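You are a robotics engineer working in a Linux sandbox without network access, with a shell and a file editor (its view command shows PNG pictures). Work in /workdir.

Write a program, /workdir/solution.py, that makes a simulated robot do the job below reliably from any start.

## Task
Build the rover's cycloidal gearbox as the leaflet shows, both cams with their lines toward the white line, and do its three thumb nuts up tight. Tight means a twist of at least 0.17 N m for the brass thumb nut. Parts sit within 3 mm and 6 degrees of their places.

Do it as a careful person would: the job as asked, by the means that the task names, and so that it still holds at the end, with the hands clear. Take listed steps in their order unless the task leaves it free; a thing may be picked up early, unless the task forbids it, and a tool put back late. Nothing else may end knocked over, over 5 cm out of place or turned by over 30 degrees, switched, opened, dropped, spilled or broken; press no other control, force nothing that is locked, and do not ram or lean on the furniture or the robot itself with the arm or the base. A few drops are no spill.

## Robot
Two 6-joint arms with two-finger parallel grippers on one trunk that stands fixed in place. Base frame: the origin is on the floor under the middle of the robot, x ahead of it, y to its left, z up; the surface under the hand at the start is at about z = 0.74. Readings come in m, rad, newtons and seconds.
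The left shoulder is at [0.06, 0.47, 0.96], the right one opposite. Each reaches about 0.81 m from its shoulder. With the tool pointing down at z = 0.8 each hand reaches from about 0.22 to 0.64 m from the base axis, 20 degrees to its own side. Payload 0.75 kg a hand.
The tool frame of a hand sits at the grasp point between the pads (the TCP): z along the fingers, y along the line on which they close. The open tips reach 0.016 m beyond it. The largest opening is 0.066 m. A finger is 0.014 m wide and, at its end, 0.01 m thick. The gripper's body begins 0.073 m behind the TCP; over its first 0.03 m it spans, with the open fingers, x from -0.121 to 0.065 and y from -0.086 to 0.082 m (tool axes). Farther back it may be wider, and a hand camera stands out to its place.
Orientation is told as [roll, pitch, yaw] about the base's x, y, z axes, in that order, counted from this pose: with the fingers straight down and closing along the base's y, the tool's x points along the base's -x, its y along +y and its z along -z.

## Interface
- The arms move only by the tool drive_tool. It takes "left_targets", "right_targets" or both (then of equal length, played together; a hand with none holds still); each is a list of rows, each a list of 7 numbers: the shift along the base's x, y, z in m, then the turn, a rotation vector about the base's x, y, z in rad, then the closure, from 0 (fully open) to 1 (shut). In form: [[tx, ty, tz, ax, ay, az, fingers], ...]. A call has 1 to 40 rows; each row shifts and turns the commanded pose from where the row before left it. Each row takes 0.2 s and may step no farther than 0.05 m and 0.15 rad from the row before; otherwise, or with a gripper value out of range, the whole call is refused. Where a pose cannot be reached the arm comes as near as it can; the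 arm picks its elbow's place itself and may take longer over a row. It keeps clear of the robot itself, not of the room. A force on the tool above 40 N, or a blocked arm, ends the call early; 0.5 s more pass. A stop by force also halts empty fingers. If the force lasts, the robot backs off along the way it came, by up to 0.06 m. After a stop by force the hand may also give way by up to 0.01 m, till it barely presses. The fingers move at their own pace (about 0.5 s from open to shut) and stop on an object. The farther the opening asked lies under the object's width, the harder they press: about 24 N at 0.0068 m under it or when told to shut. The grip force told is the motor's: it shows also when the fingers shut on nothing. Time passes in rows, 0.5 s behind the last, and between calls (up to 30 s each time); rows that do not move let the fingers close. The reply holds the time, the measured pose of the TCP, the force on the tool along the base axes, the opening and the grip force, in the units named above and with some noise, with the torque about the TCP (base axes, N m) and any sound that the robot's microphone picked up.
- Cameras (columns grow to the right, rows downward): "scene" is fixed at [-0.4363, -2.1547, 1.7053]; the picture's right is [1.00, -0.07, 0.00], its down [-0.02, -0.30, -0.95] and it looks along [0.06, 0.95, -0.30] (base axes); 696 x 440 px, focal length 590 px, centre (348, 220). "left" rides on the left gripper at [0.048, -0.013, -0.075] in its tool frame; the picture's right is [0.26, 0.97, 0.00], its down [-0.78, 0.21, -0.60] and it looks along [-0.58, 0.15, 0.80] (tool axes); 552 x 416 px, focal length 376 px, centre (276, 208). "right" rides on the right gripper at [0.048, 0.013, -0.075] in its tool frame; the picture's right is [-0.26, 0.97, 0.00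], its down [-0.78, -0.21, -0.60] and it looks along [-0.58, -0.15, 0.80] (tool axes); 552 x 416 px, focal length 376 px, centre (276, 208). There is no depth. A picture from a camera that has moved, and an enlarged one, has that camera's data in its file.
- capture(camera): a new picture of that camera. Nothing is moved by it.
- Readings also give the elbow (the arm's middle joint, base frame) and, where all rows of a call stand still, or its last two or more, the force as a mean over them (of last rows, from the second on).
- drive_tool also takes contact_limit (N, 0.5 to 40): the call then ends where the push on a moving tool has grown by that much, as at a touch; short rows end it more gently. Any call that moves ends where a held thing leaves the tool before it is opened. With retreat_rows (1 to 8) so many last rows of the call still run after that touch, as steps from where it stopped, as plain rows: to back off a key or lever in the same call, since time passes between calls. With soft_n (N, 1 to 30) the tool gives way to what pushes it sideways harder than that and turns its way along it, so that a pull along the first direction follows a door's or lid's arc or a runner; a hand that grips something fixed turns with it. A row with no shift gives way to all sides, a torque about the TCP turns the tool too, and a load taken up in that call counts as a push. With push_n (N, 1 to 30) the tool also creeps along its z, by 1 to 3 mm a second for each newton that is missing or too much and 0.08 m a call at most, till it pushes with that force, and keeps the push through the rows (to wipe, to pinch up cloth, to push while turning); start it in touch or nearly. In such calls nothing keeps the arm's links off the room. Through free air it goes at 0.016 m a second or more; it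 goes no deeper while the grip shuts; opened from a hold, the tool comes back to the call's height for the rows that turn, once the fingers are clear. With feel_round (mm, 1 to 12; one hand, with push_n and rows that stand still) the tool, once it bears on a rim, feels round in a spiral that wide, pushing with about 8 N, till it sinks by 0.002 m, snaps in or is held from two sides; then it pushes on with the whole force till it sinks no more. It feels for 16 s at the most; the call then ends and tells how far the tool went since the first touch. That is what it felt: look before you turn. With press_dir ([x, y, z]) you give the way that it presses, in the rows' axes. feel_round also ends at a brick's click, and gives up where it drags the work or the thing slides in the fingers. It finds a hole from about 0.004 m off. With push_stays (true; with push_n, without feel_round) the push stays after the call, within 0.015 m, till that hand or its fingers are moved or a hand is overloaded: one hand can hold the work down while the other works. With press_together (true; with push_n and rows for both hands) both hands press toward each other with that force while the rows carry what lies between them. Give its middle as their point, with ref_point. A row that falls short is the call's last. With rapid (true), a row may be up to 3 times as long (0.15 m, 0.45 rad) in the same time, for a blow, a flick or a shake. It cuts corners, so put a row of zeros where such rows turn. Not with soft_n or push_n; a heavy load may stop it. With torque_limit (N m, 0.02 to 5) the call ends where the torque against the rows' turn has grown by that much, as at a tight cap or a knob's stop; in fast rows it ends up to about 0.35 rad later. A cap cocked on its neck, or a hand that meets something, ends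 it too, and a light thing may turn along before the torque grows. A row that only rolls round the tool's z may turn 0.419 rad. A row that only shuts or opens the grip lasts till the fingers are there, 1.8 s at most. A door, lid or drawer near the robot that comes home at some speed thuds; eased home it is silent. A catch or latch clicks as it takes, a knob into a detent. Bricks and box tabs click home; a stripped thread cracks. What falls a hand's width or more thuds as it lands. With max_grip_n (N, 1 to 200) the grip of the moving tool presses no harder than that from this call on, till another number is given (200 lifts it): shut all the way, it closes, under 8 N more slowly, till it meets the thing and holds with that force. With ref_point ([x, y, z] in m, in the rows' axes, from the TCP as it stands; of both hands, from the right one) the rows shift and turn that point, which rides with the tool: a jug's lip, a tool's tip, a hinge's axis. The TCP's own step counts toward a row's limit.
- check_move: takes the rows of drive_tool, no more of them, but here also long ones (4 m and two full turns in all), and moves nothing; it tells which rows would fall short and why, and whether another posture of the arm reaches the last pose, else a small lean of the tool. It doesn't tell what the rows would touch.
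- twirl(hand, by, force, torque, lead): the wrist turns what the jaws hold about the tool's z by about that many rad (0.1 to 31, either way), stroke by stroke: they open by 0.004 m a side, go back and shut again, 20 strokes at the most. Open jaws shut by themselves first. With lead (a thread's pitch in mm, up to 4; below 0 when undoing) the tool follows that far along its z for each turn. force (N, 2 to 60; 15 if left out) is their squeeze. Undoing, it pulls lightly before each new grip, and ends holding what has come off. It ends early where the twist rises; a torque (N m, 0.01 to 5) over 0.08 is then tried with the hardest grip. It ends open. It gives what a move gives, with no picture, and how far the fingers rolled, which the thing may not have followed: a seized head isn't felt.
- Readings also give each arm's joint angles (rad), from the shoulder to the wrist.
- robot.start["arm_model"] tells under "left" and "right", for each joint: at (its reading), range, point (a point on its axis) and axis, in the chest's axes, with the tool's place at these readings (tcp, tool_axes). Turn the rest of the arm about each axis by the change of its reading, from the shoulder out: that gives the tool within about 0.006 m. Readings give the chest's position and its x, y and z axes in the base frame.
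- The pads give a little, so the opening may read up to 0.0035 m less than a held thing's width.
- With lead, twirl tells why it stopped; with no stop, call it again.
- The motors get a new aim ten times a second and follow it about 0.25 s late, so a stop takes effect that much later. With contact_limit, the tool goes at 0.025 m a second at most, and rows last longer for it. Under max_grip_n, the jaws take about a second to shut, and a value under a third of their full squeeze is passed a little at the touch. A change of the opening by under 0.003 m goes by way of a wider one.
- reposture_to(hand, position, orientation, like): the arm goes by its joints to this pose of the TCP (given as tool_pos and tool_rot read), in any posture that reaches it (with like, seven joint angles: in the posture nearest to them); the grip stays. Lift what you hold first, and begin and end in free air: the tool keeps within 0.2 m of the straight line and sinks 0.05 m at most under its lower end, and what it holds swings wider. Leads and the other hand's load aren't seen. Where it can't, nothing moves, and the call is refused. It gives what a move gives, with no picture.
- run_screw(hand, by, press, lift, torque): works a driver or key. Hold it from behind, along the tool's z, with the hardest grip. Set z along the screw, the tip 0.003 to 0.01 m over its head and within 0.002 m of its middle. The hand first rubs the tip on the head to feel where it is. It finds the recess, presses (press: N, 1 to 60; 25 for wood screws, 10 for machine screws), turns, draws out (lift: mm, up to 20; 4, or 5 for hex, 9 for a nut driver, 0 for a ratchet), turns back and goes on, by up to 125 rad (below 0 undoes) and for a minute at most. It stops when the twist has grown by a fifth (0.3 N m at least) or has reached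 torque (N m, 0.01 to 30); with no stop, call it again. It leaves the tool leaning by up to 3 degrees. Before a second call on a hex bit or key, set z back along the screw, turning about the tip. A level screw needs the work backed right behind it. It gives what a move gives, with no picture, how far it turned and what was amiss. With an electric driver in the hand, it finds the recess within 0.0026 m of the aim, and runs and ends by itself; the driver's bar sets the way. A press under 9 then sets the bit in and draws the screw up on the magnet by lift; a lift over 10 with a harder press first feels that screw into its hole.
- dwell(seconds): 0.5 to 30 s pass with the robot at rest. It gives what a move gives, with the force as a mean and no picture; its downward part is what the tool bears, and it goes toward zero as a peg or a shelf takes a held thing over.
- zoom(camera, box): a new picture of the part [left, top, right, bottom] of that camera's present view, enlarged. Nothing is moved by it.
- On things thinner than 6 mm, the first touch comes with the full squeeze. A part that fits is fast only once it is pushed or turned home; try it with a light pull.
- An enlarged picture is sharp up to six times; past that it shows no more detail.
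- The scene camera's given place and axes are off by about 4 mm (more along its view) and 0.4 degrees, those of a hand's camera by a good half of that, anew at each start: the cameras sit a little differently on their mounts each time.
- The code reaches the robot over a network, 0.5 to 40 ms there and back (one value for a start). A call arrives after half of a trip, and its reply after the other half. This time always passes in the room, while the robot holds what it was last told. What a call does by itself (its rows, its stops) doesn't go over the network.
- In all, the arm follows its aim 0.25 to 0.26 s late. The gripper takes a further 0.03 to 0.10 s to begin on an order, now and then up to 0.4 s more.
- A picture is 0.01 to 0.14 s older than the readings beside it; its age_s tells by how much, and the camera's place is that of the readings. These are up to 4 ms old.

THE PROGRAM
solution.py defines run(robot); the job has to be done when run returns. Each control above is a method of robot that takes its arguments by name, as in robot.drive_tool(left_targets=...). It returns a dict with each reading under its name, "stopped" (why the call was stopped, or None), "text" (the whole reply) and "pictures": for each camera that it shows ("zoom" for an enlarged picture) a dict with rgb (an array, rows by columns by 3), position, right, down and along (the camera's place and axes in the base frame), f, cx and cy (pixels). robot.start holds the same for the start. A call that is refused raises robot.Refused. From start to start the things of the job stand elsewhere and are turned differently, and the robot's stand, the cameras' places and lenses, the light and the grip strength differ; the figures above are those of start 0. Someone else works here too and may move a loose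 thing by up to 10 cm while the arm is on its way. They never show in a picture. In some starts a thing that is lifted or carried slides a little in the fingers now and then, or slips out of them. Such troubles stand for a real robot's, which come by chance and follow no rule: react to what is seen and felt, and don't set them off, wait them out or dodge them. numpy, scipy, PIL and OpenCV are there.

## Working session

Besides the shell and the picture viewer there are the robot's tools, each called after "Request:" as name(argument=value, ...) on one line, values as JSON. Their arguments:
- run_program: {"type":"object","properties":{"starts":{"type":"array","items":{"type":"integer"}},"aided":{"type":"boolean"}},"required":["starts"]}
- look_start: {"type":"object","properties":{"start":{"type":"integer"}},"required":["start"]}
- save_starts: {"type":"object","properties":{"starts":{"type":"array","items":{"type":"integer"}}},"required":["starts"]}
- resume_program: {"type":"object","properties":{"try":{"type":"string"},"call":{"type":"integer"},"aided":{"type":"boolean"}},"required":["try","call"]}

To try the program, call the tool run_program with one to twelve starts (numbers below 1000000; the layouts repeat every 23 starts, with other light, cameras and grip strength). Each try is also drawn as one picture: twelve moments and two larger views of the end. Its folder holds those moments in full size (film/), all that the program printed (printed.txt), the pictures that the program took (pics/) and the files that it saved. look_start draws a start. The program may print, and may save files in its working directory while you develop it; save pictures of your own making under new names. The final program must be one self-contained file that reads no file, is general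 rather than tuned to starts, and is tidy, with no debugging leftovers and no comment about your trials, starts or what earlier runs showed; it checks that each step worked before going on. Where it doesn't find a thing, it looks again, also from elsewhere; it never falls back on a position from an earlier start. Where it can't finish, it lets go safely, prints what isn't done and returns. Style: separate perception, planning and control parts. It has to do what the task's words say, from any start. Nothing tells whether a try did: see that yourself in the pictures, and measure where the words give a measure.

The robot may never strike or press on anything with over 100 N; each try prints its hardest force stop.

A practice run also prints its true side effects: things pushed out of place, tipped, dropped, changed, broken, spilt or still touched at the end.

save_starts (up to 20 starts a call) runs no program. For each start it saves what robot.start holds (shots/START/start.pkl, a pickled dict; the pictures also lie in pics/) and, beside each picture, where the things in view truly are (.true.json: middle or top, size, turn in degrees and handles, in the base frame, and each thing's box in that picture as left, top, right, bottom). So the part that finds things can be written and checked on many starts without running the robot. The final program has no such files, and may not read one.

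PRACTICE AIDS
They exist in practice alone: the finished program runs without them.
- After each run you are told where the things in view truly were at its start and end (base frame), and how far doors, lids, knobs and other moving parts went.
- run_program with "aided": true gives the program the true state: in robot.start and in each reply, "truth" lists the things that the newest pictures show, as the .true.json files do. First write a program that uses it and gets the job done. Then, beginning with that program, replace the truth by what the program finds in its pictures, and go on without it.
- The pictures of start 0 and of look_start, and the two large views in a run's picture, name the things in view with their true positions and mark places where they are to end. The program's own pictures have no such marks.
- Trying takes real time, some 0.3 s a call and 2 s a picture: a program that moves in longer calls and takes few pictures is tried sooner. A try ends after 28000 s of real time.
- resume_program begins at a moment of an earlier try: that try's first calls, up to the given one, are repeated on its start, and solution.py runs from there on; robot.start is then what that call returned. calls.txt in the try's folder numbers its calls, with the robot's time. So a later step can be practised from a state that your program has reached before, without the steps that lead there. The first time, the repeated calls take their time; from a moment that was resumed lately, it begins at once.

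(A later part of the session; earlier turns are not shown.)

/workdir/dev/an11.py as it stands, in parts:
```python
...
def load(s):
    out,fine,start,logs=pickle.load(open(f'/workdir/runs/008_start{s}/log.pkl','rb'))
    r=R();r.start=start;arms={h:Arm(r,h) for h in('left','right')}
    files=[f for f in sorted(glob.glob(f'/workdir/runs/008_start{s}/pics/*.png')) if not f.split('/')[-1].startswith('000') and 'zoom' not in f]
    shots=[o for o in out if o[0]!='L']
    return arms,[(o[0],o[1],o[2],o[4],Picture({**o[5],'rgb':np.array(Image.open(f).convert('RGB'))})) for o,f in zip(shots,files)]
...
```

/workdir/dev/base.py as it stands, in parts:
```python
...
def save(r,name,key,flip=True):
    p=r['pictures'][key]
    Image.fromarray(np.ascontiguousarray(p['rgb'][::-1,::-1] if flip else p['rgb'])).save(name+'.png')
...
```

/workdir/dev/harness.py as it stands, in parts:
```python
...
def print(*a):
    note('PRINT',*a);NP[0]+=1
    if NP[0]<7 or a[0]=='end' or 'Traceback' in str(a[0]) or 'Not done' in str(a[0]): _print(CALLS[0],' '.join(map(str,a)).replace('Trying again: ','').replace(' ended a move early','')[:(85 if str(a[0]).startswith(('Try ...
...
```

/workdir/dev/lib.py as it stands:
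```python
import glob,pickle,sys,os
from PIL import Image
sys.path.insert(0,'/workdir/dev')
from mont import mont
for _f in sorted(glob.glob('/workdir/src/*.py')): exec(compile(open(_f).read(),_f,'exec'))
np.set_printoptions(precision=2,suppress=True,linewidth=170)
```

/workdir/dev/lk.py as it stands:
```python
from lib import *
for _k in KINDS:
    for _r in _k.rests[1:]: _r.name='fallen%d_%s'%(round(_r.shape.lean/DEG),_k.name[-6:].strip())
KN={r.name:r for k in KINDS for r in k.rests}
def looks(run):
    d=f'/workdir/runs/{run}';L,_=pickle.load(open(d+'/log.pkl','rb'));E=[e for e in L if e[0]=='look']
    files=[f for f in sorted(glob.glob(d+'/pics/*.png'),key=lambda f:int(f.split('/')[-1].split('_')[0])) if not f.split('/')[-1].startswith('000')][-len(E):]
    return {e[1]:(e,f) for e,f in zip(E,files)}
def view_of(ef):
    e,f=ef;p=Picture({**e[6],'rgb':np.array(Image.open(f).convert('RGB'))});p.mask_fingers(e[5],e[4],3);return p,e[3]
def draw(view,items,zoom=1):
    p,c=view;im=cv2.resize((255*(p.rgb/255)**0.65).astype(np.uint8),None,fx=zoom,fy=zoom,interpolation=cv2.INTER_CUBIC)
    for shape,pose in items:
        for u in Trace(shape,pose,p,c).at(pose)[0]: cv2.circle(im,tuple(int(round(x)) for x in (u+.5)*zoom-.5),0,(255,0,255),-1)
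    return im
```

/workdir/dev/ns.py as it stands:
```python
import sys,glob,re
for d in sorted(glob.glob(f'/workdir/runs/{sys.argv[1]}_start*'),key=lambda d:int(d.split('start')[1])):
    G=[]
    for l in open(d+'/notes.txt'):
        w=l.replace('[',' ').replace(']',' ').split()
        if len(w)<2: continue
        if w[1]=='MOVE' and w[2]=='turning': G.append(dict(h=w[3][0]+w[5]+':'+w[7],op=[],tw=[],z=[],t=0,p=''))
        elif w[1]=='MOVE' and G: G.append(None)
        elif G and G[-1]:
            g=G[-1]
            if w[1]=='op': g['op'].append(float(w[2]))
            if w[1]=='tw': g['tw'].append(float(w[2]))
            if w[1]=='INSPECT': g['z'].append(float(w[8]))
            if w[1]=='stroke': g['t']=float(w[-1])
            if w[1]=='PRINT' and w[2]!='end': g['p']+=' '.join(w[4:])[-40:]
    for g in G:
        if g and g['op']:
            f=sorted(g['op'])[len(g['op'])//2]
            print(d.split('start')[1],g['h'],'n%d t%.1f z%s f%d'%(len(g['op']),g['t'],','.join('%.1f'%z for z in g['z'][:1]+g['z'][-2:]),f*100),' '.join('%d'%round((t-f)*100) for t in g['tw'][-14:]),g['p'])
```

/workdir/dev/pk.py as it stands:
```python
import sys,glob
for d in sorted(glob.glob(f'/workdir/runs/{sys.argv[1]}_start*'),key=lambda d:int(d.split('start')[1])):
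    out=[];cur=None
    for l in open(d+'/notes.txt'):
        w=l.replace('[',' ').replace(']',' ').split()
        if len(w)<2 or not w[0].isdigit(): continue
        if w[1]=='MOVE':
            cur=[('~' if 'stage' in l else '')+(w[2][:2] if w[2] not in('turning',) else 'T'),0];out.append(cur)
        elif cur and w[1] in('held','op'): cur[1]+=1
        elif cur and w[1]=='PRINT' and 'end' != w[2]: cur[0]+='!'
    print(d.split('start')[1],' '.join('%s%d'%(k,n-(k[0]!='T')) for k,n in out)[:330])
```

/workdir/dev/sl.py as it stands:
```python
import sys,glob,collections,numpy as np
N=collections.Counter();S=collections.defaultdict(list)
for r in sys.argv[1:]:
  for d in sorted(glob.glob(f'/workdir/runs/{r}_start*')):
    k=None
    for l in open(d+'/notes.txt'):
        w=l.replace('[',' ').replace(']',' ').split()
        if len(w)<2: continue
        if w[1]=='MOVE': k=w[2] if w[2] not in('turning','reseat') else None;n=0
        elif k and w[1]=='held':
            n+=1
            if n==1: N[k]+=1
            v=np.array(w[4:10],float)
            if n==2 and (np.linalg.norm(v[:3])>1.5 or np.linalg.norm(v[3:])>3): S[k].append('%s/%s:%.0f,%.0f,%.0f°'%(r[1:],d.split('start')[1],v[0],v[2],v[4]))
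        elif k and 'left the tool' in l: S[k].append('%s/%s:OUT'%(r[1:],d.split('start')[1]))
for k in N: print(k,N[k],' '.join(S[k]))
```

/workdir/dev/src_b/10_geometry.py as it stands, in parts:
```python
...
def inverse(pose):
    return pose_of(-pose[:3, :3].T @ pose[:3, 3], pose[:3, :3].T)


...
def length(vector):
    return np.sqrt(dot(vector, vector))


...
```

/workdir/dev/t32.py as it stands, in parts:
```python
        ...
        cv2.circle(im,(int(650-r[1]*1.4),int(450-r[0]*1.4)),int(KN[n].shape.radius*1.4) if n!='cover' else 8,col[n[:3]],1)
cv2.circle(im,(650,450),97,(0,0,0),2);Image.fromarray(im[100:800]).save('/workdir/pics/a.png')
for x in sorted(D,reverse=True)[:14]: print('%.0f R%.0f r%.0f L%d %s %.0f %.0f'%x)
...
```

```bash
cd /workdir; python dev/pk.py 042; python dev/ns.py 042; awk '$1>=232 && $1<=275' runs/042_start32/notes.txt | cut -c1-140
```

```text
23 go3 ba2 ~or1 or3 re2 ba1 bl3 ro1 ro1 ro1 ro1 ro1 ro1 ro1 ou1 co1 th2 T13 th1 T27 ~th1 th3 T13
25 ~go1 go3 ba1 ~or1 or-1 or2 re2 ba1 bl3 ro1 ro1 ~ro1 ro1 ~ro1 ro1 ro1 ~ro1 ro1 ~ro1 ro1 ou1 co1 th2 T13 th1 T13 th1 T13
26 ~go1 go2 ba2 ~or1 or2 re2 ~ba1 ba1 bl6 ro1 ro1 ~ro1 ro1 ~ro1 ro1 ~ro1 ro1 ~ro1 ro2 ~ro-1 ~ro1 ro1 ou1 co1 th1 T13 th1 T24 ~th1 th2 T13
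30 ~go1 go2 ba1 ~or1 or2 re2 ba1 bl3 ro1 ro1 ro1 ~ro1 ro1 ro1 ~ro1 ro1 ~ro1 ro1 ou1 co2 th1 T13 th1 T13 th2 T13
31 go2 ba2 ~or!-1 ~or1 or3 re3 ba1 bl2 ro1 ~ro1 ro1 ro1 ~ro1 ro1 ro1 ~ro1 ro1 ro1 ou3 co1 th2 T13 th3 T26 th1 T13
32 go2 ba2 or2 ~re1 re2 ba!-1 ba1 ~bl1 bl!!!!!!!!!!!!!!!!!!!!!!!!!!!!!2
47 ~go-1 ~go1 go3 ba1 ~or1 or2 re!-1 re2 ba3 bl9 re-1 ro1 ro1 ro1 ro1 ro1 ro1 ro1 ou1 co2 th2 T24 th2 T26 ~th1 th1 T26
50 go3 ba1 or2 ~re1 re2 ba1 bl6 ro1 ro2 ro1 ro1 ro1 ro1 ~ro1 ro2 ou1 co1 th3 T21 th2 T21 th1 T13
51 go2 ba2 ~or!0 ~or1 or2 re4 ba1 ~bl1 bl2 ro1 ro1 ro1 ro1 ro1 ro1 ro2 re-1 ou1 co2 th!0 th1 T21 th5 T25 ~fa1 ~fa1 th4 T13
56 go2 ba1 ~or1 or!1 or7 re-1 ~re1 re!-1 re2 ba1 bl5 re-1 ro2 ro1 ro1 ro1 ro1 ro1 ~fa!-1 ~fa-1 ~fa-1 ~fa!-1 ro1 ~ou1 ou2 co1 th5 T26 ~th1 th7 T26 th1 T25
23 r0:307 n13 t7.0 z7.6,1.9,2.1 f10 11 12 32 29 29 26 15 9 -1 19 23 31 28 27 
23 l24:105 n27 t6.4 z6.0,-0.3,-0.4 f9 5 8 23 27 31 23 20 14 4 10 23 26 33 22 
23 r0:315 n13 t7.2 z6.6,0.5,0.6 f10 32 29 28 27 23 22 5 6 16 32 33 31 22 14 
25 r0:307 n13 t6.9 z7.1,0.6,1.1 f11 18 20 15 3 14 24 24 34 27 24 13 9 10 25 
25 r0:307 n13 t6.9 z6.1,-1.6,-0.6 f10 20 26 34 28 26 21 13 1 16 24 35 30 27 23 
25 r0:315 n13 t6.5 z6.9,0.4,0.1 f7 22 25 16 13 19 28 35 30 31 30 17 22 17 18 
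26 r0:307 n13 t7.0 z7.2,1.2,1.3 f8 15 25 23 25 19 14 7 -3 17 24 23 19 15 13 
26 r36:127 n24 t6.7 z6.1,0.3,0.3 f12 39 18 21 11 10 2 13 18 20 21 7 13 7 6 
26 r0:315 n13 t7.2 z6.8,0.8,0.9 f10 21 8 6 -2 8 18 18 16 13 12 8 5 3 16 
30 r0:307 n13 t6.7 z6.9,0.9,0.9 f10 22 33 35 37 29 26 14 16 20 34 34 34 30 31 
30 r0:307 n13 t6.7 z6.7,0.8,0.7 f10 24 25 18 14 12 18 32 29 28 26 18 13 14 22 
30 r0:315 n13 t7.2 z7.0,0.8,0.9 f10 36 24 19 17 8 16 35 42 30 32 34 20 22 7 
31 r0:307 n13 t7.0 z6.8,0.6,0.8 f8 20 19 6 9 20 26 32 26 20 18 15 13 13 30 
31 l30:112 n26 t6.5 z5.6,-0.2,-0.3 f8 5 26 33 33 20 20 10 10 2 25 27 35 22 21 
31 r0:315 n13 t6.9 z7.0,0.8,0.9 f9 26 24 15 12 9 21 31 30 24 23 20 12 8 12 
47 r36:127 n24 t6.7 z5.7,0.2,-0.7 f14 15 23 14 10 9 0 -4 12 22 19 22 19 4 -1 
47 l30:112 n26 t6.5 z6.0,0.0,-0.1 f10 18 26 18 21 11 5 3 4 25 27 23 22 19 8 
47 r12:112 n26 t6.5 z6.1,0.5,0.7 f9 9 21 29 22 17 14 8 4 13 16 29 26 18 10 
50 r12:142 n21 t6.4 z7.0,0.6,1.1 f9 12 10 4 8 15 27 21 18 12 12 9 1 16 27 
50 l12:150 n21 t6.7 z6.4,0.4,0.1 f10 7 7 8 20 31 32 22 22 12 9 3 14 23 30 
50 l0:315 n13 t7.0 z7.7,1.7,1.7 f11 19 21 14 8 4 16 29 26 22 19 13 11 3 9 
51 r12:142 n21 t6.4 z6.4,0.6,0.5 f9 32 30 21 9 12 10 29 36 34 27 24 19 22 5 
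51 l12:120 n25 t6.7 z6.3,0.5,0.8 f10 26 34 34 34 25 28 16 9 16 34 36 35 29 22 
51 r0:315 n13 t7.0 z6.7,0.8,0.7 f11 24 21 11 10 14 28 35 29 24 17 10 8 15 23 
56 r30:112 n26 t6.5 z6.1,0.1,0.1 f10 27 29 15 11 10 2 22 26 19 22 12 11 -1 5 
56 l24:112 n26 t6.5 z6.2,-0.0,0.1 f10 22 23 16 12 4 -3 11 19 28 21 21 18 16 2 
56 l12:120 n25 t6.7 z6.5,0.8,1.0 f9 12 11 6 -4 14 24 22 18 14 12 10 1 13 24 
232  inch [-0.82 -0.57 -0.94] [0.01 0.06 0.08]
233  opening 0.00 57.10 24.00
234  held 0.99 805 [ 0.72 -0.09  0.21] [-0.14  0.16 -0.07]
236  held 0.99 805 [ 0.02  0.04 -0.02] [-0.06  0.11 -0.02]
238  opening 60.70 60.20 0.00
239 MOVE blue disc left tilt 12 cost 1.55 w 58.20 seat [362.  -9.] t=434
242  locate blue disc 0.99 840 [ 0.37 -1.09 -0.02] -0.0 
244  locate blue disc 0.98 767 [ 0.33 -0.02  0.21] -0.1 
245  inch [0.06 0.25 0.65] [ 0.15  0.08 -0.1 ]
246  opening 0.00 56.90 24.60
247  held 0.98 755 [ 1.18  0.13 -0.1 ] [ 0.06 -0.09  0.28]
250  held 0.97 748 [ 0.13 -0.03 -0.15] [ 0.05  0.05 -0.  ]
250  housing [-0.03 -0.12  0.12] [-0.01  0.05 -0.03]
251  inch [ 1.12 -1.23  1.84] [-0.63  0.09 -0.29]
252  inch [ 0.14 -1.15 -0.3 ] [ 0.11 -0.28 -0.39]
254  sink [ 2.64 -4.49  2.44]
255  held 0.97 713 [ 0.39 -0.05 -3.35] [ 0.24 15.6   0.07]
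255  housing [ 0.39  0.24 -0.06] [-0.01  0.02 -0.02]
256  opening 60.70 60.10 0.10
258  housing [0.1  0.09 0.25] [ 0.    0.1  -0.09]
258  INSPECT blue disc 0.31 648 [-0.05 -0.59  6.64] [1.24 0.56 0.28]
262 LOOKAT [498.  53. 804.]
262  housing [ 0.25 -0.37 -0.04] [-0.   -0.01  0.01]
262  INSPECT blue disc 0.31 427 [ 0.26 -0.28  6.92] [-0.72  2.06 -3.2 ]
262 PRINT Trying again: the blue disc is not to be seen on its seat.
265 LOOKAT [498.  53. 740.]
267 LOOKAT [498.  53. 740.]
270 LOOKAT [498. 171. 740.]
274 LOOKAT [498. -69. 740.]
```

```bash
cd /workdir/dev; cat > vw.py <<'E'
from lk import *
run=sys.argv[1];lk=looks(run);ims=[]
for c in map(int,sys.argv[2:]):
    c=max(k for k in lk if k<=c);im=draw(view_of(lk[c]),[]);cv2.putText(im,str(c),(5,20),0,0.7,(255,0,0),2);ims.append(im)
while len(ims)%3 and len(ims)>3: ims.append(ims[0]*0)
Image.fromarray(np.vstack([np.hstack(ims[i:i+3]) for i in range(0,len(ims),3)])).save('/workdir/pics/a.png')
E
python vw.py 042_start32 250 255 258 262 265 267; cat ../src/30_fit.py | sed -n 95,188p; cat ../src/34_parts_find.py
```

```text
        """Finds for each point the likeliest edge along its normal, some width pixels from it at most."""
        pixels, self.normals, _ = self.at(pose)
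        offsets = np.arange(-np.ceil(2 * width) - 1.5, np.ceil(2 * width) + 2, 0.5)
        profile = self.picture.colours(pixels[:, None] + offsets[:, None] * self.normals[:, None])
        slope, offsets = length(profile[:, 2:] - profile[:, :-2]), offsets[1:-1]
        middle = slope[:, 1:-1]
        clear = middle / (middle + 2 * self.picture.grain)
        merit = ((middle >= slope[:, :-2]) & (middle > slope[:, 2:])) * clear * np.exp(-0.5 * (offsets[1:-1] / width) ** 2)
        rows, best = np.arange(len(pixels)), merit.argmax(1)
        before, peak, after = (slope[rows, best + k] for k in range(3))
        fine = np.clip(0.5 * (before - after) / np.minimum(before - 2 * peak + after, -1e-6), -0.5, 0.5)
        self.found = pixels + (offsets[best + 1] + 0.5 * fine)[:, None] * self.normals
        self.clear = np.clip((peak / self.picture.grain - 0.8) / 1.5, 0, 1) * (merit[rows, best] > 0)

    def linearise(self, pose):
        """Each point's distance in pixels to its edge, and how a nudge of the pose moves the point."""
        arms = self.points @ pose[:3, :3].T
        points = apply(self.to_camera, arms + pose[:3, 3])
        gaps = ((self.found - self.picture.project(points)) * self.normals).sum(1)
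        pull = np.c_[self.normals, -(self.normals * points[:, :2]).sum(1) / points[:, 2]] * self.picture.f / points[:, 2:]
        pull = pull @ self.to_camera[:3, :3]
        return gaps, np.c_[pull, np.cross(arms, pull)]


def spread(shift, height=None, lean=DEG, yaw=DEG):
    """The inverse covariance of a nudge, from standard deviations."""
    return np.diag(1 / np.array([shift, shift, shift if height is None else height, lean, lean, yaw], float) ** 2)


def fit_shape(shape, pose, views, prior, others=(), widths=(3, 2, 1.3, 1), expected=None):
    """Refines a pose on (picture, camera pose) views. The prior holds it to the expected pose."""
    expected = pose if expected is None else expected
    information, found, total, count = np.zeros((6, 6)), 0.0, 0.0, 0
    for number, width in enumerate(widths):
        if number in (0, len(widths) - 2):
            traces = [Trace(shape, pose, picture, camera, others) for picture, camera in views]
            traces = [trace for trace in traces if len(trace.points) > 5]
        if not traces:
            return Fit(pose, np.zeros((6, 6)), 0.0, 0)
        for trace in traces:
            trace.match(pose, width)
        for _ in range(3):
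            information, pull, found, total, count = np.zeros((6, 6)), np.zeros(6), 0.0, 0.0, 0
            for trace in traces:
                gaps, rates = trace.linearise(pose)
                weights = trace.weights * trace.clear / (1 + (gaps / (0.6 * width)) ** 2) ** 2
                weights *= 4 / (1 + weights.sum() / 100)
                information += rates.T @ (rates * weights[:, None])
                pull += rates.T @ (gaps * weights)
                found += (trace.weights * trace.clear * (abs(gaps) < 1.1)).sum()
                total, count = total + trace.weights.sum(), count + len(gaps)
            pose = nudged(pose, np.linalg.solve(information + prior, pull - prior @ difference(pose, expected)))
    return Fit(pose, information, found / total, count)


def about_z(angles):
    return np.outer(angles, UP)


def leans(step, count):
    ticks = np.arange(-count, count + 1)
    return np.array([(x * step, y * step, 0) for x in ticks for y in ticks if np.hypot(x, y) < count + 0.5])


def search_shape(shape, pose, view, reach, turns=((0.0, 0.0, 0.0),), others=(), level=True):
    """The pose, shifted by up to reach and turned by one of the rotation vectors, whose edges show best.

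    It shifts level with the table, or else across the line of sight."""
    picture, camera = view
    scale = picture.f / length(pose[:3, 3] - camera[:3, 3])
    step = max(1, int(reach * scale / 24))
    maps = picture.edge_maps(0.6 + 0.6 * step)
    ticks = np.arange(-int(reach * scale / step), int(reach * scale / step) + 1) * step
    shifts = np.array([s for s in itertools.product(ticks, ticks) if np.hypot(*s) <= ticks[-1] + 0.5])
    best = (-1.0, pose, np.zeros(2))
    for turn in np.asarray(turns, float):
        turned = pose @ pose_of(matrix=rot(turn))
        trace = Trace(shape, turned, picture, camera, others, most=600)
        if len(trace.points) > 5:
            pixels, normals, _ = trace.at(turned)
            bins = np.round(np.arctan2(normals[:, 1], normals[:, 0]) / np.pi * 8).astype(int) % 8
            where = np.clip(np.round(pixels).astype(int)[None] + shifts[:, None], 0, picture.size - 1)
            scores = maps[bins, where[..., 1], where[..., 0]] @ trace.weights / (trace.weights.sum() + 5)
            scores *= 1 - 0.15 * (length(shifts) / max(ticks[-1], 1)) ** 2
            if scores.max() > best[0]:
                best = (scores.max(), turned, shifts[scores.argmax()])
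    score, pose, shift = best
    anchor = apply(pose, UP * max(shape.top, 0) * 0.7)
    local = apply(inverse(camera), anchor)
    ray = camera[:3, :3] @ picture.rays(picture.project(local) + shift)
    depth = (anchor[2] - camera[2, 3]) / ray[2] if level else local[2]
    return shifted(pose, camera[:3, 3] + ray * depth - anchor), score


ON_TABLE = spread(10, 0.7, 0.3 * DEG, 20 * DEG)
NEAR_TABLE = spread(10, 0.12, 0.3 * DEG, 20 * DEG)
LEANING = spread(10, 3, 6 * DEG, 20 * DEG)


def standing(pose):
    return pose_of((*pose[:2, 3], TABLE_Z), yaw=yaw_of(pose))


def come_to_rest(kind, pose):
    """The kind and the pose that a part is left with when it is let go on the table at this pose."""
    own = pose @ kind.frame
    if kind.period == TURN / 2 and own[2, 2] < 0:
        own = pose @ pose_of(yaw=kind.period) @ kind.frame
    rest = min(kind.rests, key=lambda rest: abs(lean_of(rest.frame) - lean_of(own)))
    if rest is kind:
        return kind, standing(pose)
    return rest, standing(pose_of(apply(own, UP * kind.upright.shape.top / 2), yaw=np.arctan2(own[1, 2], own[0, 2])))


def tints(kind, pose, view):
    """The tint at each point of the part's face that the view shows, measured against the table round it."""
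    around = ring(kind.shape.radius + 9, step=3)
    face, shown = colours_on(view, pose, kind.face_points)
    table, table_shown = colours_on(view, pose, np.c_[around, np.zeros(len(around))])
    if shown.sum() < 20 or table_shown.sum() < 5:
        return np.full((1, 3), np.nan)
    red, green, blue = np.log((face[shown] + 12) / (np.median(table[table_shown], 0) + 12)).T
    return np.c_[red - green, blue - green, green]


def has_tint(kind, pose, view):
    return (abs(np.median(tints(kind, pose, view), 0) - kind.tint) < kind.tint_spread).all()


def tinted_share(kind, pose, view):
    """The share of the part's face whose colour lies toward its kind's rather than the table's."""
    way = np.array(kind.tint) / np.array(kind.tint_spread) ** 2
    return np.mean(tints(kind, pose, view) @ way > 0.3 * way @ kind.tint)


def merit(fit):
    return fit.score * fit.count / (fit.count + 15)


def fit_on_table(kind, pose, view, others, reach, any_yaw=True, prior=ON_TABLE):
    """The fit of a part that stands on the table within reach of a pose."""
    steps = int(kind.period * kind.shape.radius / (2.5 if kind.period < TURN else 1.2)) if any_yaw else 0
    turns = about_z(np.linspace(0, kind.period, steps, endpoint=False) if steps else [0.0])
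    if kind is kind.upright:
        start = search_shape(kind.shape, pose, view, reach, turns, others)[0]
    else:
        starts = [search_shape(kind.shape, pose, view, reach, some, others) for some in np.array_split(turns[::2], 1 + steps // 6)]
        start = max(starts, key=lambda each: each[1] * tinted_share(kind, each[0], view) ** 2)[0]
    return fit_shape(kind.shape, start, [view], prior, others, widths=(2, 1.5, 1.2, 1))


def turned_about(pose, point, turn):
    return pose_of(point, rot(turn)) @ shifted(pose, -point)


def yaw_trials(kind):
    """Small turns about a part's axis that are worth a separate try."""
    return np.array([0, -1, 1, -2, 2]) * {0: 0, TURN: 6 * DEG}.get(kind.period, 2.5 * DEG) if kind.period else [0.0]


def propped(kind, pose, angles):
    """The pose leaning every way by each of these angles, with the part's rim down where it was."""
    tilts = [np.r_[polar(angle * DEG, way), 0] for angle in angles for way in np.arange(6) * TURN / 6]
    return [nudged(pose, np.r_[UP * 0.8 * kind.shape.radius * np.sin(length(tilt)), tilt]) for tilt in tilts]


def fit_near_table(kind, pose, view, others, reach):
    """The fit of a part on the table from close by. It may lean on something, and beyond a reach of some mm be turned any way."""
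    first = fit_on_table(kind, standing(pose), view, others, reach, reach > 5, NEAR_TABLE)
    starts = [first.pose @ pose_of(yaw=yaw) for yaw in yaw_trials(kind)] if first.score < 0.9 else []
    best = max([first] + [fit_shape(kind.shape, start, [view], NEAR_TABLE, others) for start in starts], key=merit)
    if best.score < 0.75 and best.count > 150:
        starts = [search_shape(kind.shape, start, view, 6, others=others) for start in [pose, *propped(kind, best.pose, (7, 15))]]
        starts = [start for start, _ in sorted(starts, key=lambda each: -each[1])[:4]]
        leaning = max((fit_shape(kind.shape, start, [view], LEANING, others, (4, 3, 2, 1.3, 1)) for start in starts), key=merit)
        best = leaning if leaning.score > 0.7 and merit(leaning) > merit(best) + 0.15 else best
    return best


def fit_any_rest(kind, pose, view, others, reach):
    """The way of resting that suits a part's looks best, and its fit. The one that the part was known in is favoured."""
    fits = {kind: fit_near_table(kind, pose, view, others, reach)}
    for rest in sorted(kind.rests, key=lambda rest: rest.period):
        if rest is not kind and reach > 5 and fits[kind].count > 100 and max(map(merit, fits.values())) < (0.74 if rest.period else 0.86):
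            fits[rest] = fit_shape(rest.shape, fit_on_table(rest, standing(pose), view, others, reach).pose, [view], NEAR_TABLE, others)
    best = max(fits, key=lambda rest: merit(fits[rest]) + 0.08 * (rest is kind))
    return best, fits[best]


def in_sight(kind, pose, view, others):
    return len(Trace(kind.shape, pose, *view, others).points) > 60


def fit_held(kind, held, view):
    """The fit of a part in the fingers, where it may have slid. The camera's pose and the result are in the tool frame."""
    kept = fit_shape(kind.shape, held, [view], spread(0.3, 0.3, 0.5 * DEG, 0.5 * DEG))
    if kept.score > 0.92:
        return kept
    best = fit_slid(kind, held, view, [held])
    if best.score < 0.65:
        starts = [shifted(held, (x, 0, z)) for x in (-8, 0, 8) for z in (-5, 0, 6) if x or z]
        best = max(best, fit_slid(kind, held, view, starts), key=merit)
    return best if merit(best) > merit(kept) + 0.04 else kept


def fit_slid(kind, held, view, starts):
    """The best fit of a held part that has swung about the pads or turned about its axis from one of some poses."""
    pads, lever = UP * 10, np.eye(6)
    lever[:3, 3:] = np.cross(np.eye(3), pads - held[:3, 3]).T
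    loose = lever.T @ np.diag(np.array([2, 0.4, 1.2, 0.7 * DEG, 2.5 * DEG, 3 * DEG]) ** -2.0) @ lever
    trials = [turned_about(start, pads, [0, pitch * DEG, 0]) for start in starts for pitch in (0, -4, 4, -9, 9, -15, 15, -22, 22, -30, 30)]
    trials += [start @ pose_of(yaw=yaw) for start in starts for yaw in yaw_trials(kind)[1:]]
    found = sorted([(*search_shape(kind.shape, trial, view, 5, level=False), trial) for trial in trials], key=lambda each: -each[1])
    fits = [fit_shape(kind.shape, pose, [view], loose, expected=trial) for pose, _, trial in found[:3 + len(starts)]]
    fits += [fit_shape(kind.shape, start, [view], loose, widths=(7, 5, 3, 2, 1.3, 1)) for start in starts]
    return max(fits, key=lambda fit: merit(fit) - 0.3 * length(difference(fit.pose, held)[3:]))


def fit_at_seat(kind, seat, views, others):
    """The fit of a part that is centred on its seat, but may stand too high, lean or be turned."""
    def best_of(starts):
        prior = spread(0.4, 1.5, 2 * DEG, 10 * DEG)
        return max((fit_shape(kind.shape, start, views, prior, others, (4, 3, 2, 1.3, 1)) for start in starts), key=merit)

    heights = [height for height in (0, 2.5, 5, 8, 12, 16, 21) if height < 2.7 * kind.shape.top]
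    best = best_of([shifted(seat, UP * height) for height in heights] + [seat @ pose_of(yaw=yaw) for yaw in yaw_trials(kind)[1:]])
    if best.score < 0.65:
        leaning = best_of([shifted(start, UP * more) for start in propped(kind, seat, (4, 9)) for more in (0, 5)])
        best = leaning if merit(leaning) > merit(best) + 0.08 else best
    return best


def spot_parts(view, kinds, housing):
    """The parts of these kinds that one view seems to show on the table."""
    tops, found = {face: TopView(view, TABLE_Z + face, 1.0, 480) for face in {kind.face for kind in kinds}}, []
    for kind in kinds:
        for _, xy in tops[kind.face].rings(kind.rings, 0.12, 10):
            pose = pose_of((*xy, TABLE_Z))
            if in_work_area(pose, housing) and not hidden_by_housing(pose, view, housing) and has_tint(kind, pose, view):
                fit = fit_on_table(kind, pose, view, (), 3)
                if fit.score > 0.45 and has_tint(kind, fit.pose, view):
                    found.append(Part(kind, fit.pose, fit.score))
    return found


def spot_fallen(view, kind, housing):
    """The parts of a kind that one view seems to show on the table, however they have come to rest."""
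    found, size = [], kind.shape.radius
    if len(kind.rests) == 1:
        return found
    for _, xy in TopView(view, TABLE_Z + 0.7 * size, 1.0, 480).rings(np.linspace(0.7, 1.2, 4) * size, 0.06, 25):
        pose = pose_of((*xy, TABLE_Z))
        if in_work_area(pose, housing) and not hidden_by_housing(pose, view, housing) and has_tint(kind.rests[-1], pose, view):
            fit, rest = max(((fit_on_table(rest, pose, view, (), 9), rest) for rest in kind.rests), key=lambda each: merit(each[0]))
            if has_tint(rest, fit.pose, view):
                found.append(Part(rest, fit.pose, fit.score))
    return found


def in_work_area(pose, housing):
    x, y = pose[:2, 3] - housing[:2, 3]
    return -215 < x < 300 and abs(y) < 595 and STAND.room(apply(inverse(housing), pose[:3, 3])) > 0.5


def hidden_by_housing(pose, view, housing):
    shares = np.linspace(0, 1, 60)[:, None]
    sight = apply(inverse(housing), pose[:3, 3] + UP * 8 + shares * (view[1][:3, 3] - pose[:3, 3]))
    return ((length(sight[:, :2]) < 68) & (sight[:, 2] < 0)).any()


def merge_sightings(sightings, known):
    """The parts that sightings from several views agree on best, as far as the known parts leave room for them."""
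    groups = []
    for part in sorted(sightings, key=lambda part: -part.score):
        group = next((g for g in groups if g[0].kind is part.kind and length(g[0].pose[:2, 3] - part.pose[:2, 3]) < 12), None)
        groups.append([part]) if group is None else group.append(part)
    parts = list(known)
    for group in sorted(groups, key=lambda g: -g[0].score - 0.3 * sum(max(part.score - 0.62, 0) for part in g[1:4])):
        best = group[0]
        wanted = sum(part.kind.upright is best.kind.upright for part in parts) < best.kind.count
        overlaps = any(length(part.pose[:2, 3] - best.pose[:2, 3]) < part.kind.shape.radius * 0.7 + best.kind.shape.radius * 0.7 + 8 for part in parts)
        if wanted and not overlaps and best.score > 0.6:
            best.pose[:2, 3] = np.median([part.pose[:2, 3] for part in group[:4]], 0)
            parts.append(Part(best.kind, standing(best.pose), best.score))
    return parts
```

View /workdir/pics/a.png

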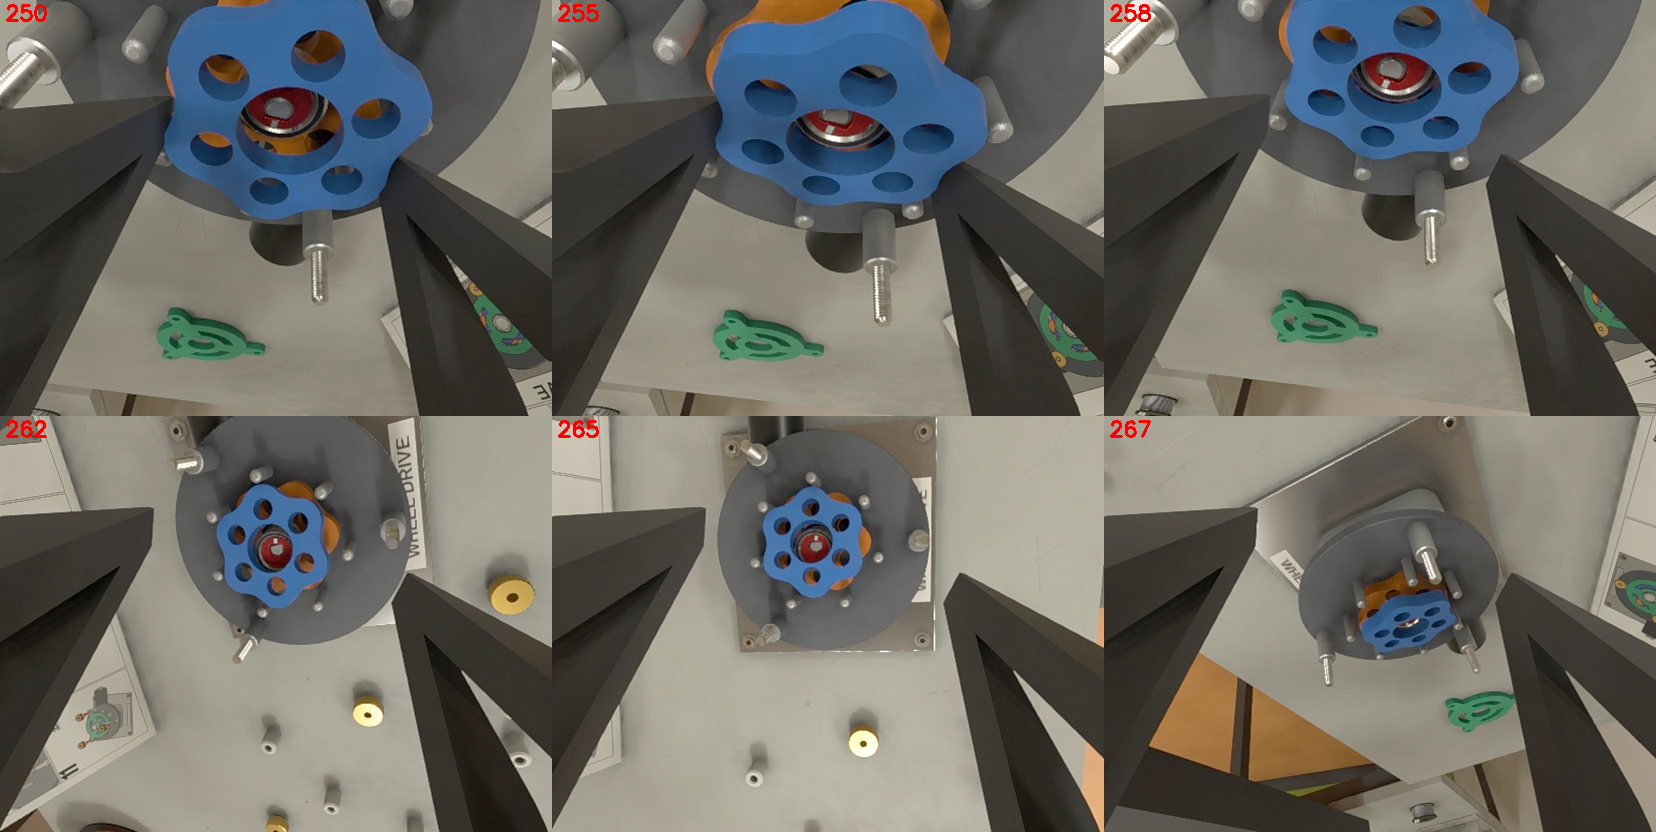

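```bash
cd /workdir/dev; cat > t35.py <<'E'
from lk import *
for d in sorted(glob.glob('/workdir/runs/03[3-9]_start*')+glob.glob('/workdir/runs/04[1-9]_start*')):
    try: L,st=pickle.load(open(d+'/log.pkl','rb'))
    except Exception: continue
    last=None
    for e in L:
        if e[0]=='look': last=e
        if e[0]=='call' and e[4].get('stopped') and 'left the tool' in str(e[4]['stopped']) and last:
            s=last[2];p=np.array(e[4][s+'_tool_pos'])*1000;T=last[3]@inverse(last[4]);H=last[9]
            print(d.split('/')[-1],e[1],last[7],'from',(T[:3,3]-H[:3,3]).round(),'at',(p-H[:3,3]).round(),'R%d'%length(p[:2]-H[:2,3]),str(e[4]['stopped'])[11:18],len(e[3].get(s+'_targets',[])))
E
python t35.py; python sl.py 042; for s in 56 47 51; do grep -B7 -A3 "reseat" ../runs/042_start$s/notes.txt | cut -c1-130; done
```

```text
033_start0 668 thumb nut from [-92. 230. -33.] at [-5. 98. 92.] R98 row 12  17
033_start0 1101 None from [25. 56. 53.] at [13. 43. 62.] R44 row 2 ( 11
033_start1 536 None from [ 15. -50.  48.] at [ 32. -60.  68.] R67 row 10  13
033_start1 619 None from [ 24. -49.  52.] at [ 31. -50.  66.] R58 row 11  13
033_start1 648 None from [ 24. -49.  55.] at [ 30. -48.  65.] R56 row 11  13
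033_start1 695 None from [ 27. -47.  60.] at [ 32. -51.  68.] R60 row 11  13
033_start1 706 None from [ 31. -56.  54.] at [ 30. -50.  65.] R58 row 12  13
033_start1 717 None from [ 30. -55.  52.] at [ 30. -52.  68.] R59 row 10  13
033_start1 734 None from [ 23. -49.  54.] at [ 27. -50.  68.] R56 row 10  13
033_start1 769 None from [ 23. -50.  55.] at [ 27. -51.  68.] R57 row 10  13
033_start1 796 None from [ 24. -56.  53.] at [ 29. -51.  65.] R58 row 12  13
033_start1 807 None from [ 30. -56.  55.] at [ 29. -51.  65.] R59 row 12  13
033_start1 993 None from [ 10. -47.  46.] at [  4. -38.  44.] R38 row 12  13
033_start1 1225 None from [ 29. -48.  57.] at [ 29. -47.  70.] R54 row 7 ( 13
033_start2 667 None from [28. 49. 49.] at [21. 64. 57.] R66 row 11  13
033_start2 692 None from [29. 53. 54.] at [31. 65. 58.] R71 row 12  13
033_start2 716 None from [30. 53. 53.] at [47. 59. 57.] R74 row 9 ( 13
033_start2 731 None from [28. 54. 54.] at [48. 31. 56.] R57 row 6 ( 13
033_start2 754 None from [30. 55. 53.] at [19. 58. 53.] R61 row 7 ( 13
033_start2 767 None from [28. 56. 56.] at [48. 57. 59.] R74 row 10  13
033_start2 812 None from [31. 64. 54.] at [22. 62. 55.] R65 row 8 ( 13
033_start2 836 None from [30. 54. 54.] at [31. 65. 60.] R72 row 4 ( 13
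033_start2 848 None from [28. 56. 55.] at [24. 63. 57.] R67 row 9 ( 13
033_start2 870 None from [29. 54. 55.] at [22. 61. 57.] R65 row 9 ( 13
033_start2 892 None from [29. 53. 56.] at [20. 60. 56.] R63 row 7 ( 13
033_start2 917 None from [29. 53. 53.] at [24. 63. 57.] R66 row 9 ( 13
033_start4 573 None from [ 17. -51.  47.] at [ 13. -35.  54.] R37 row 11  11
033_start4 632 None from [ 24. -51.  57.] at [ 34. -50.  64.] R60 row 2 ( 2
033_start4 664 None from [ 28. -50.  59.] at [ 34. -50.  67.] R60 row 5 ( 11
033_start4 906 None from [ 22. -60.  47.] at [ 31. -68.  55.] R74 row 5 ( 11
033_start4 1211 None from [ 28. -58.  47.] at [ 34. -67.  40.] R74 row 10  11
033_start4 1464 None from [ 19. -67.  53.] at [ 15. -57.  50.] R59 row 12  15
033_start4 1594 None from [ 28. -55.  51.] at [ 30. -67.  48.] R73 row 5 ( 11
033_start4 1810 None from [ 29. -55.  55.] at [ 34. -68.  51.] R76 row 11  11
033_start4 1894 None from [ 28. -55.  54.] at [ 33. -68.  44.] R75 row 11  11
033_start4 2024 None from [ 30. -51.  55.] at [ 37. -49.  67.] R61 row 2 ( 2
033_start5 547 None from [ 28. -50.  61.] at [ 25. -37.  63.] R44 row 7 ( 11
033_start5 558 None from [ 31. -53.  59.] at [ 27. -46.  65.] R53 row 4 ( 10
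033_start5 640 None from [ 23. -50.  56.] at [  7. -32.  56.] R32 row 9 ( 10
033_start5 778 None from [ 29. -49.  65.] at [ 26. -41.  67.] R48 row 2 ( 2
033_start5 892 None from [ 27. -53.  58.] at [ 28. -44.  63.] R51 row 5 ( 10
033_start5 1133 None from [34. 52. 57.] at [31. 55. 60.] R63 row 10  12
033_start5 1149 None from [31. 54. 58.] at [27. 57. 66.] R62 row 2 ( 2
033_start5 1210 None from [31. 51. 60.] at [31. 61. 66.] R68 row 6 ( 12
033_start5 1409 None from [30. 55. 65.] at [28. 59. 66.] R65 row 3 ( 12
033_start5 1491 None from [32. 50. 59.] at [20. 46. 57.] R49 row 12  12
033_start5 1586 None from [32. 47. 59.] at [21. 43. 52.] R47 row 10  12
033_start5 1685 None from [33. 48. 58.] at [34. 50. 60.] R60 row 6 ( 12
033_start5 1823 None from [24. 57. 47.] at [31. 83. 38.] R88 row 7 ( 12
033_start5 2065 None from [25. 53. 50.] at [ 9. 63. 46.] R63 row 9 ( 12
033_start5 2397 None from [23. 60. 51.] at [32. 82. 39.] R88 row 8 ( 12
033_start5 2510 None from [32. 51. 60.] at [18. 45. 52.] R48 row 10  12
033_start6 663 None from [ 32. -49.  59.] at [ 36. -55.  65.] R65 row 2 ( 2
033_start6 905 None from [30. 53. 53.] at [10. 44. 52.] R45 row 12  13
033_start6 960 None from [30. 52. 53.] at [13. 38. 53.] R40 row 7 ( 13
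033_start6 1007 None from [30. 53. 57.] at [36. 31. 60.] R47 row 10  13
033_start6 1048 None from [31. 52. 54.] at [43. 62. 53.] R75 row 4 ( 13
033_start6 1080 None from [31. 50. 57.] at [15. 35. 55.] R37 row 6 ( 13
033_start6 1110 None from [33. 50. 58.] at [16. 34. 56.] R37 row 13  13
033_start6 1187 None from [31. 51. 55.] at [47. 57. 58.] R73 row 9 ( 13
033_start6 1211 None from [32. 49. 59.] at [10. 49. 52.] R49 row 3 ( 13
033_start6 1251 None from [30. 52. 58.] at [49. 49. 60.] R69 row 13  13
033_start6 1264 None from [30. 52. 54.] at [44. 61. 56.] R75 row 5 ( 13
033_start6 1287 None from [30. 52. 53.] at [49. 49. 60.] R69 row 4 ( 14
033_start8 141 None from [131. -39. -24.] at [134. -38. -33.] R138 row 2 ( 2
033_start9 714 None from [ 23. -56.  55.] at [ 30. -51.  68.] R58 row 10  10
033_start9 725 None from [ 28. -57.  56.] at [ 30. -50.  67.] R58 row 9 ( 10
033_start9 747 None from [ 26. -55.  56.] at [ 29. -51.  66.] R58 row 10  10
033_start9 788 None from [ 23. -52.  54.] at [ 26. -50.  67.] R56 row 9 ( 10
033_start9 811 None from [ 25. -52.  54.] at [ 30. -52.  66.] R59 row 8 ( 10
033_start9 835 None from [ 22. -52.  55.] at [ 31. -52.  66.] R60 row 5 ( 10
033_start9 852 None from [ 23. -53.  55.] at [ 28. -50.  66.] R57 row 10  10
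033_start9 911 None from [ 26. -54.  57.] at [ 29. -50.  67.] R57 row 9 ( 10
033_start9 929 None from [ 24. -52.  55.] at [ 34. -50.  67.] R60 row 5 ( 10
033_start9 947 None from [ 23. -52.  54.] at [ 32. -50.  67.] R59 row 6 ( 10
033_start9 959 None from [ 29. -58.  51.] at [ 33. -51.  66.] R60 row 9 ( 10
033_start9 981 None from [ 26. -55.  57.] at [ 27. -48.  70.] R55 row 5 ( 10
038_start0 183 orange disc from [-38. 343. -37.] at [-23. 308.  78.] R308 row 9 ( 31
038_start7 253 blue disc from [-129.  -72.  -39.] at [-96. -57.  80.] R111 row 9 ( 19
038_start9 251 blue disc from [-130. -128.  -38.] at [-70. -83.  80.] R108 row 9 ( 16
039_start2 618 thumb nut from [130. -46. -33.] at [106. -22.  86.] R108 row 9 ( 14
039_start28 421 thumb nut from [ -90. -128.  -34.] at [-12. -67.  87.] R68 row 9 ( 14
039_start33 490 cover from [ 137. -412.  -35.] at [ 118. -293.   80.] R315 row 9 ( 20
039_start33 504 cover from [ 138. -442.  -37.] at [ 135. -386.   82.] R409 row 9 ( 22
039_start33 1207 thumb nut from [-143. -283.  -30.] at [ -81. -199.   96.] R214 row 9 ( 17
041_start28 108 cover from [-127. -265.  -38.] at [ -81. -174.   91.] R191 row 10  18
042_start51 150 orange disc from [ 69. 165. -39.] at [-19.  72.  78.] R74 row 10  21
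042_start51 457 thumb nut from [ -92. -128.  -33.] at [-53. -91.  89.] R104 row 9 ( 15
gold 14 42/51:0,3,0°
ball 21 42/25:-1,2,-3°
orange 20 42/51:OUT
red 13 
blue 12 42/56:0,0,2°
roller 79 
output 10 
cover 9 
thumb 32 42/47:1,-1,1° 42/51:OUT
fallen180_mb 1 42/51:3,1,4°
fallen90_mb 1 
260  sink [-0.58  0.14  0.09]
261  held 0.92 737 [ 0.03  0.01 -0.07] [-0.01  0.07  0.  ]
261  housing [ 0.28 -0.36 -0.04] [ 0.02 -0.02  0.01]
262  inch [0.72 1.14 0.58] [0.43 0.24 0.37]
263  held 0.93 737 [ 0.   -0.   -0.02] [0.01 0.01 0.01]
263  housing [-0.05  0.12  0.06] [-0.02 -0.01  0.01]
264  opening 60.70 61.00 0.10
265 MOVE reseat orange disc
266  housing [ 0.07 -0.    0.05] [-0.01 -0.04 -0.  ]
266  INSPECT orange disc 1.00 629 [ 0.11  0.86 -0.07] [-0.04 -0.01  0.32]
266 STATE 3
--
360  sink [ 0.35  0.54 -0.33]
361  held 0.96 720 [-0.15 -0.01  0.06] [-0.25  0.16  0.15]
361  housing [ 0.37 -0.25  0.06] [-0.09  0.03  0.06]
363  inch [-0.35  0.4   1.  ] [-0.01 -0.93  0.02]
364  held 0.95 721 [-0.01 -0.01  0.02] [ 0.02 -0.04  0.02]
364  housing [0.12 0.01 0.18] [-0.05 -0.04  0.02]
365  opening 60.70 61.10 0.00
366 MOVE reseat blue disc
367  housing [ 0.07 -0.11  0.21] [-0.05  0.06  0.05]
367  INSPECT blue disc 0.99 736 [-0.58  0.83 -0.27] [-0.02 -0.02 -0.1 ]
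367 STATE 6
292  sink [-1.11  0.7  -0.35]
293  held 0.92 741 [ 0.05 -0.   -0.06] [0.07 0.28 0.01]
293  housing [-0.07 -0.28 -0.04] [ 0.04  0.05 -0.03]
294  inch [1.51 0.05 0.48] [ 0.88 -0.71 -0.39]
295  held 0.92 739 [0.06 0.02 0.05] [-0.06  0.32  0.03]
295  housing [ 0.09 -0.31  0.06] [-0.    0.08 -0.02]
296  opening 60.70 61.30 0.00
297 MOVE reseat blue disc
298  housing [-0.05 -0.34 -0.03] [0.03 0.01 0.04]
298  INSPECT blue disc 0.97 662 [ 0.34  0.76 -0.22] [ 0.03 -0.04 -0.01]
298 STATE 6
398  housing [ 0.39 -0.07  0.05] [ 0.06 -0.04  0.1 ]
398  INSPECT roller 0.92 374 [-0.06 -0.01  6.71] [-0.27 -1.6   0.28]
399  inch [-0.55 -0.54 -0.56] [-0.28  0.41  0.11]
400  opening 0.00 14.90 33.00
401  held 0.91 274 [ 0.26 -0.56 -0.06] [ 1.55  0.39 -0.16]
404  sink [0.67 0.17 2.45]
405  opening 18.50 18.80 0.00
406 MOVE reseat roller
407  housing [ 0.36 -0.   -0.06] [ 0.   -0.03  0.09]
407  INSPECT roller 0.92 362 [-0.3  -0.26  0.32] [0.1  0.01 0.21]
407 STATE 13
```

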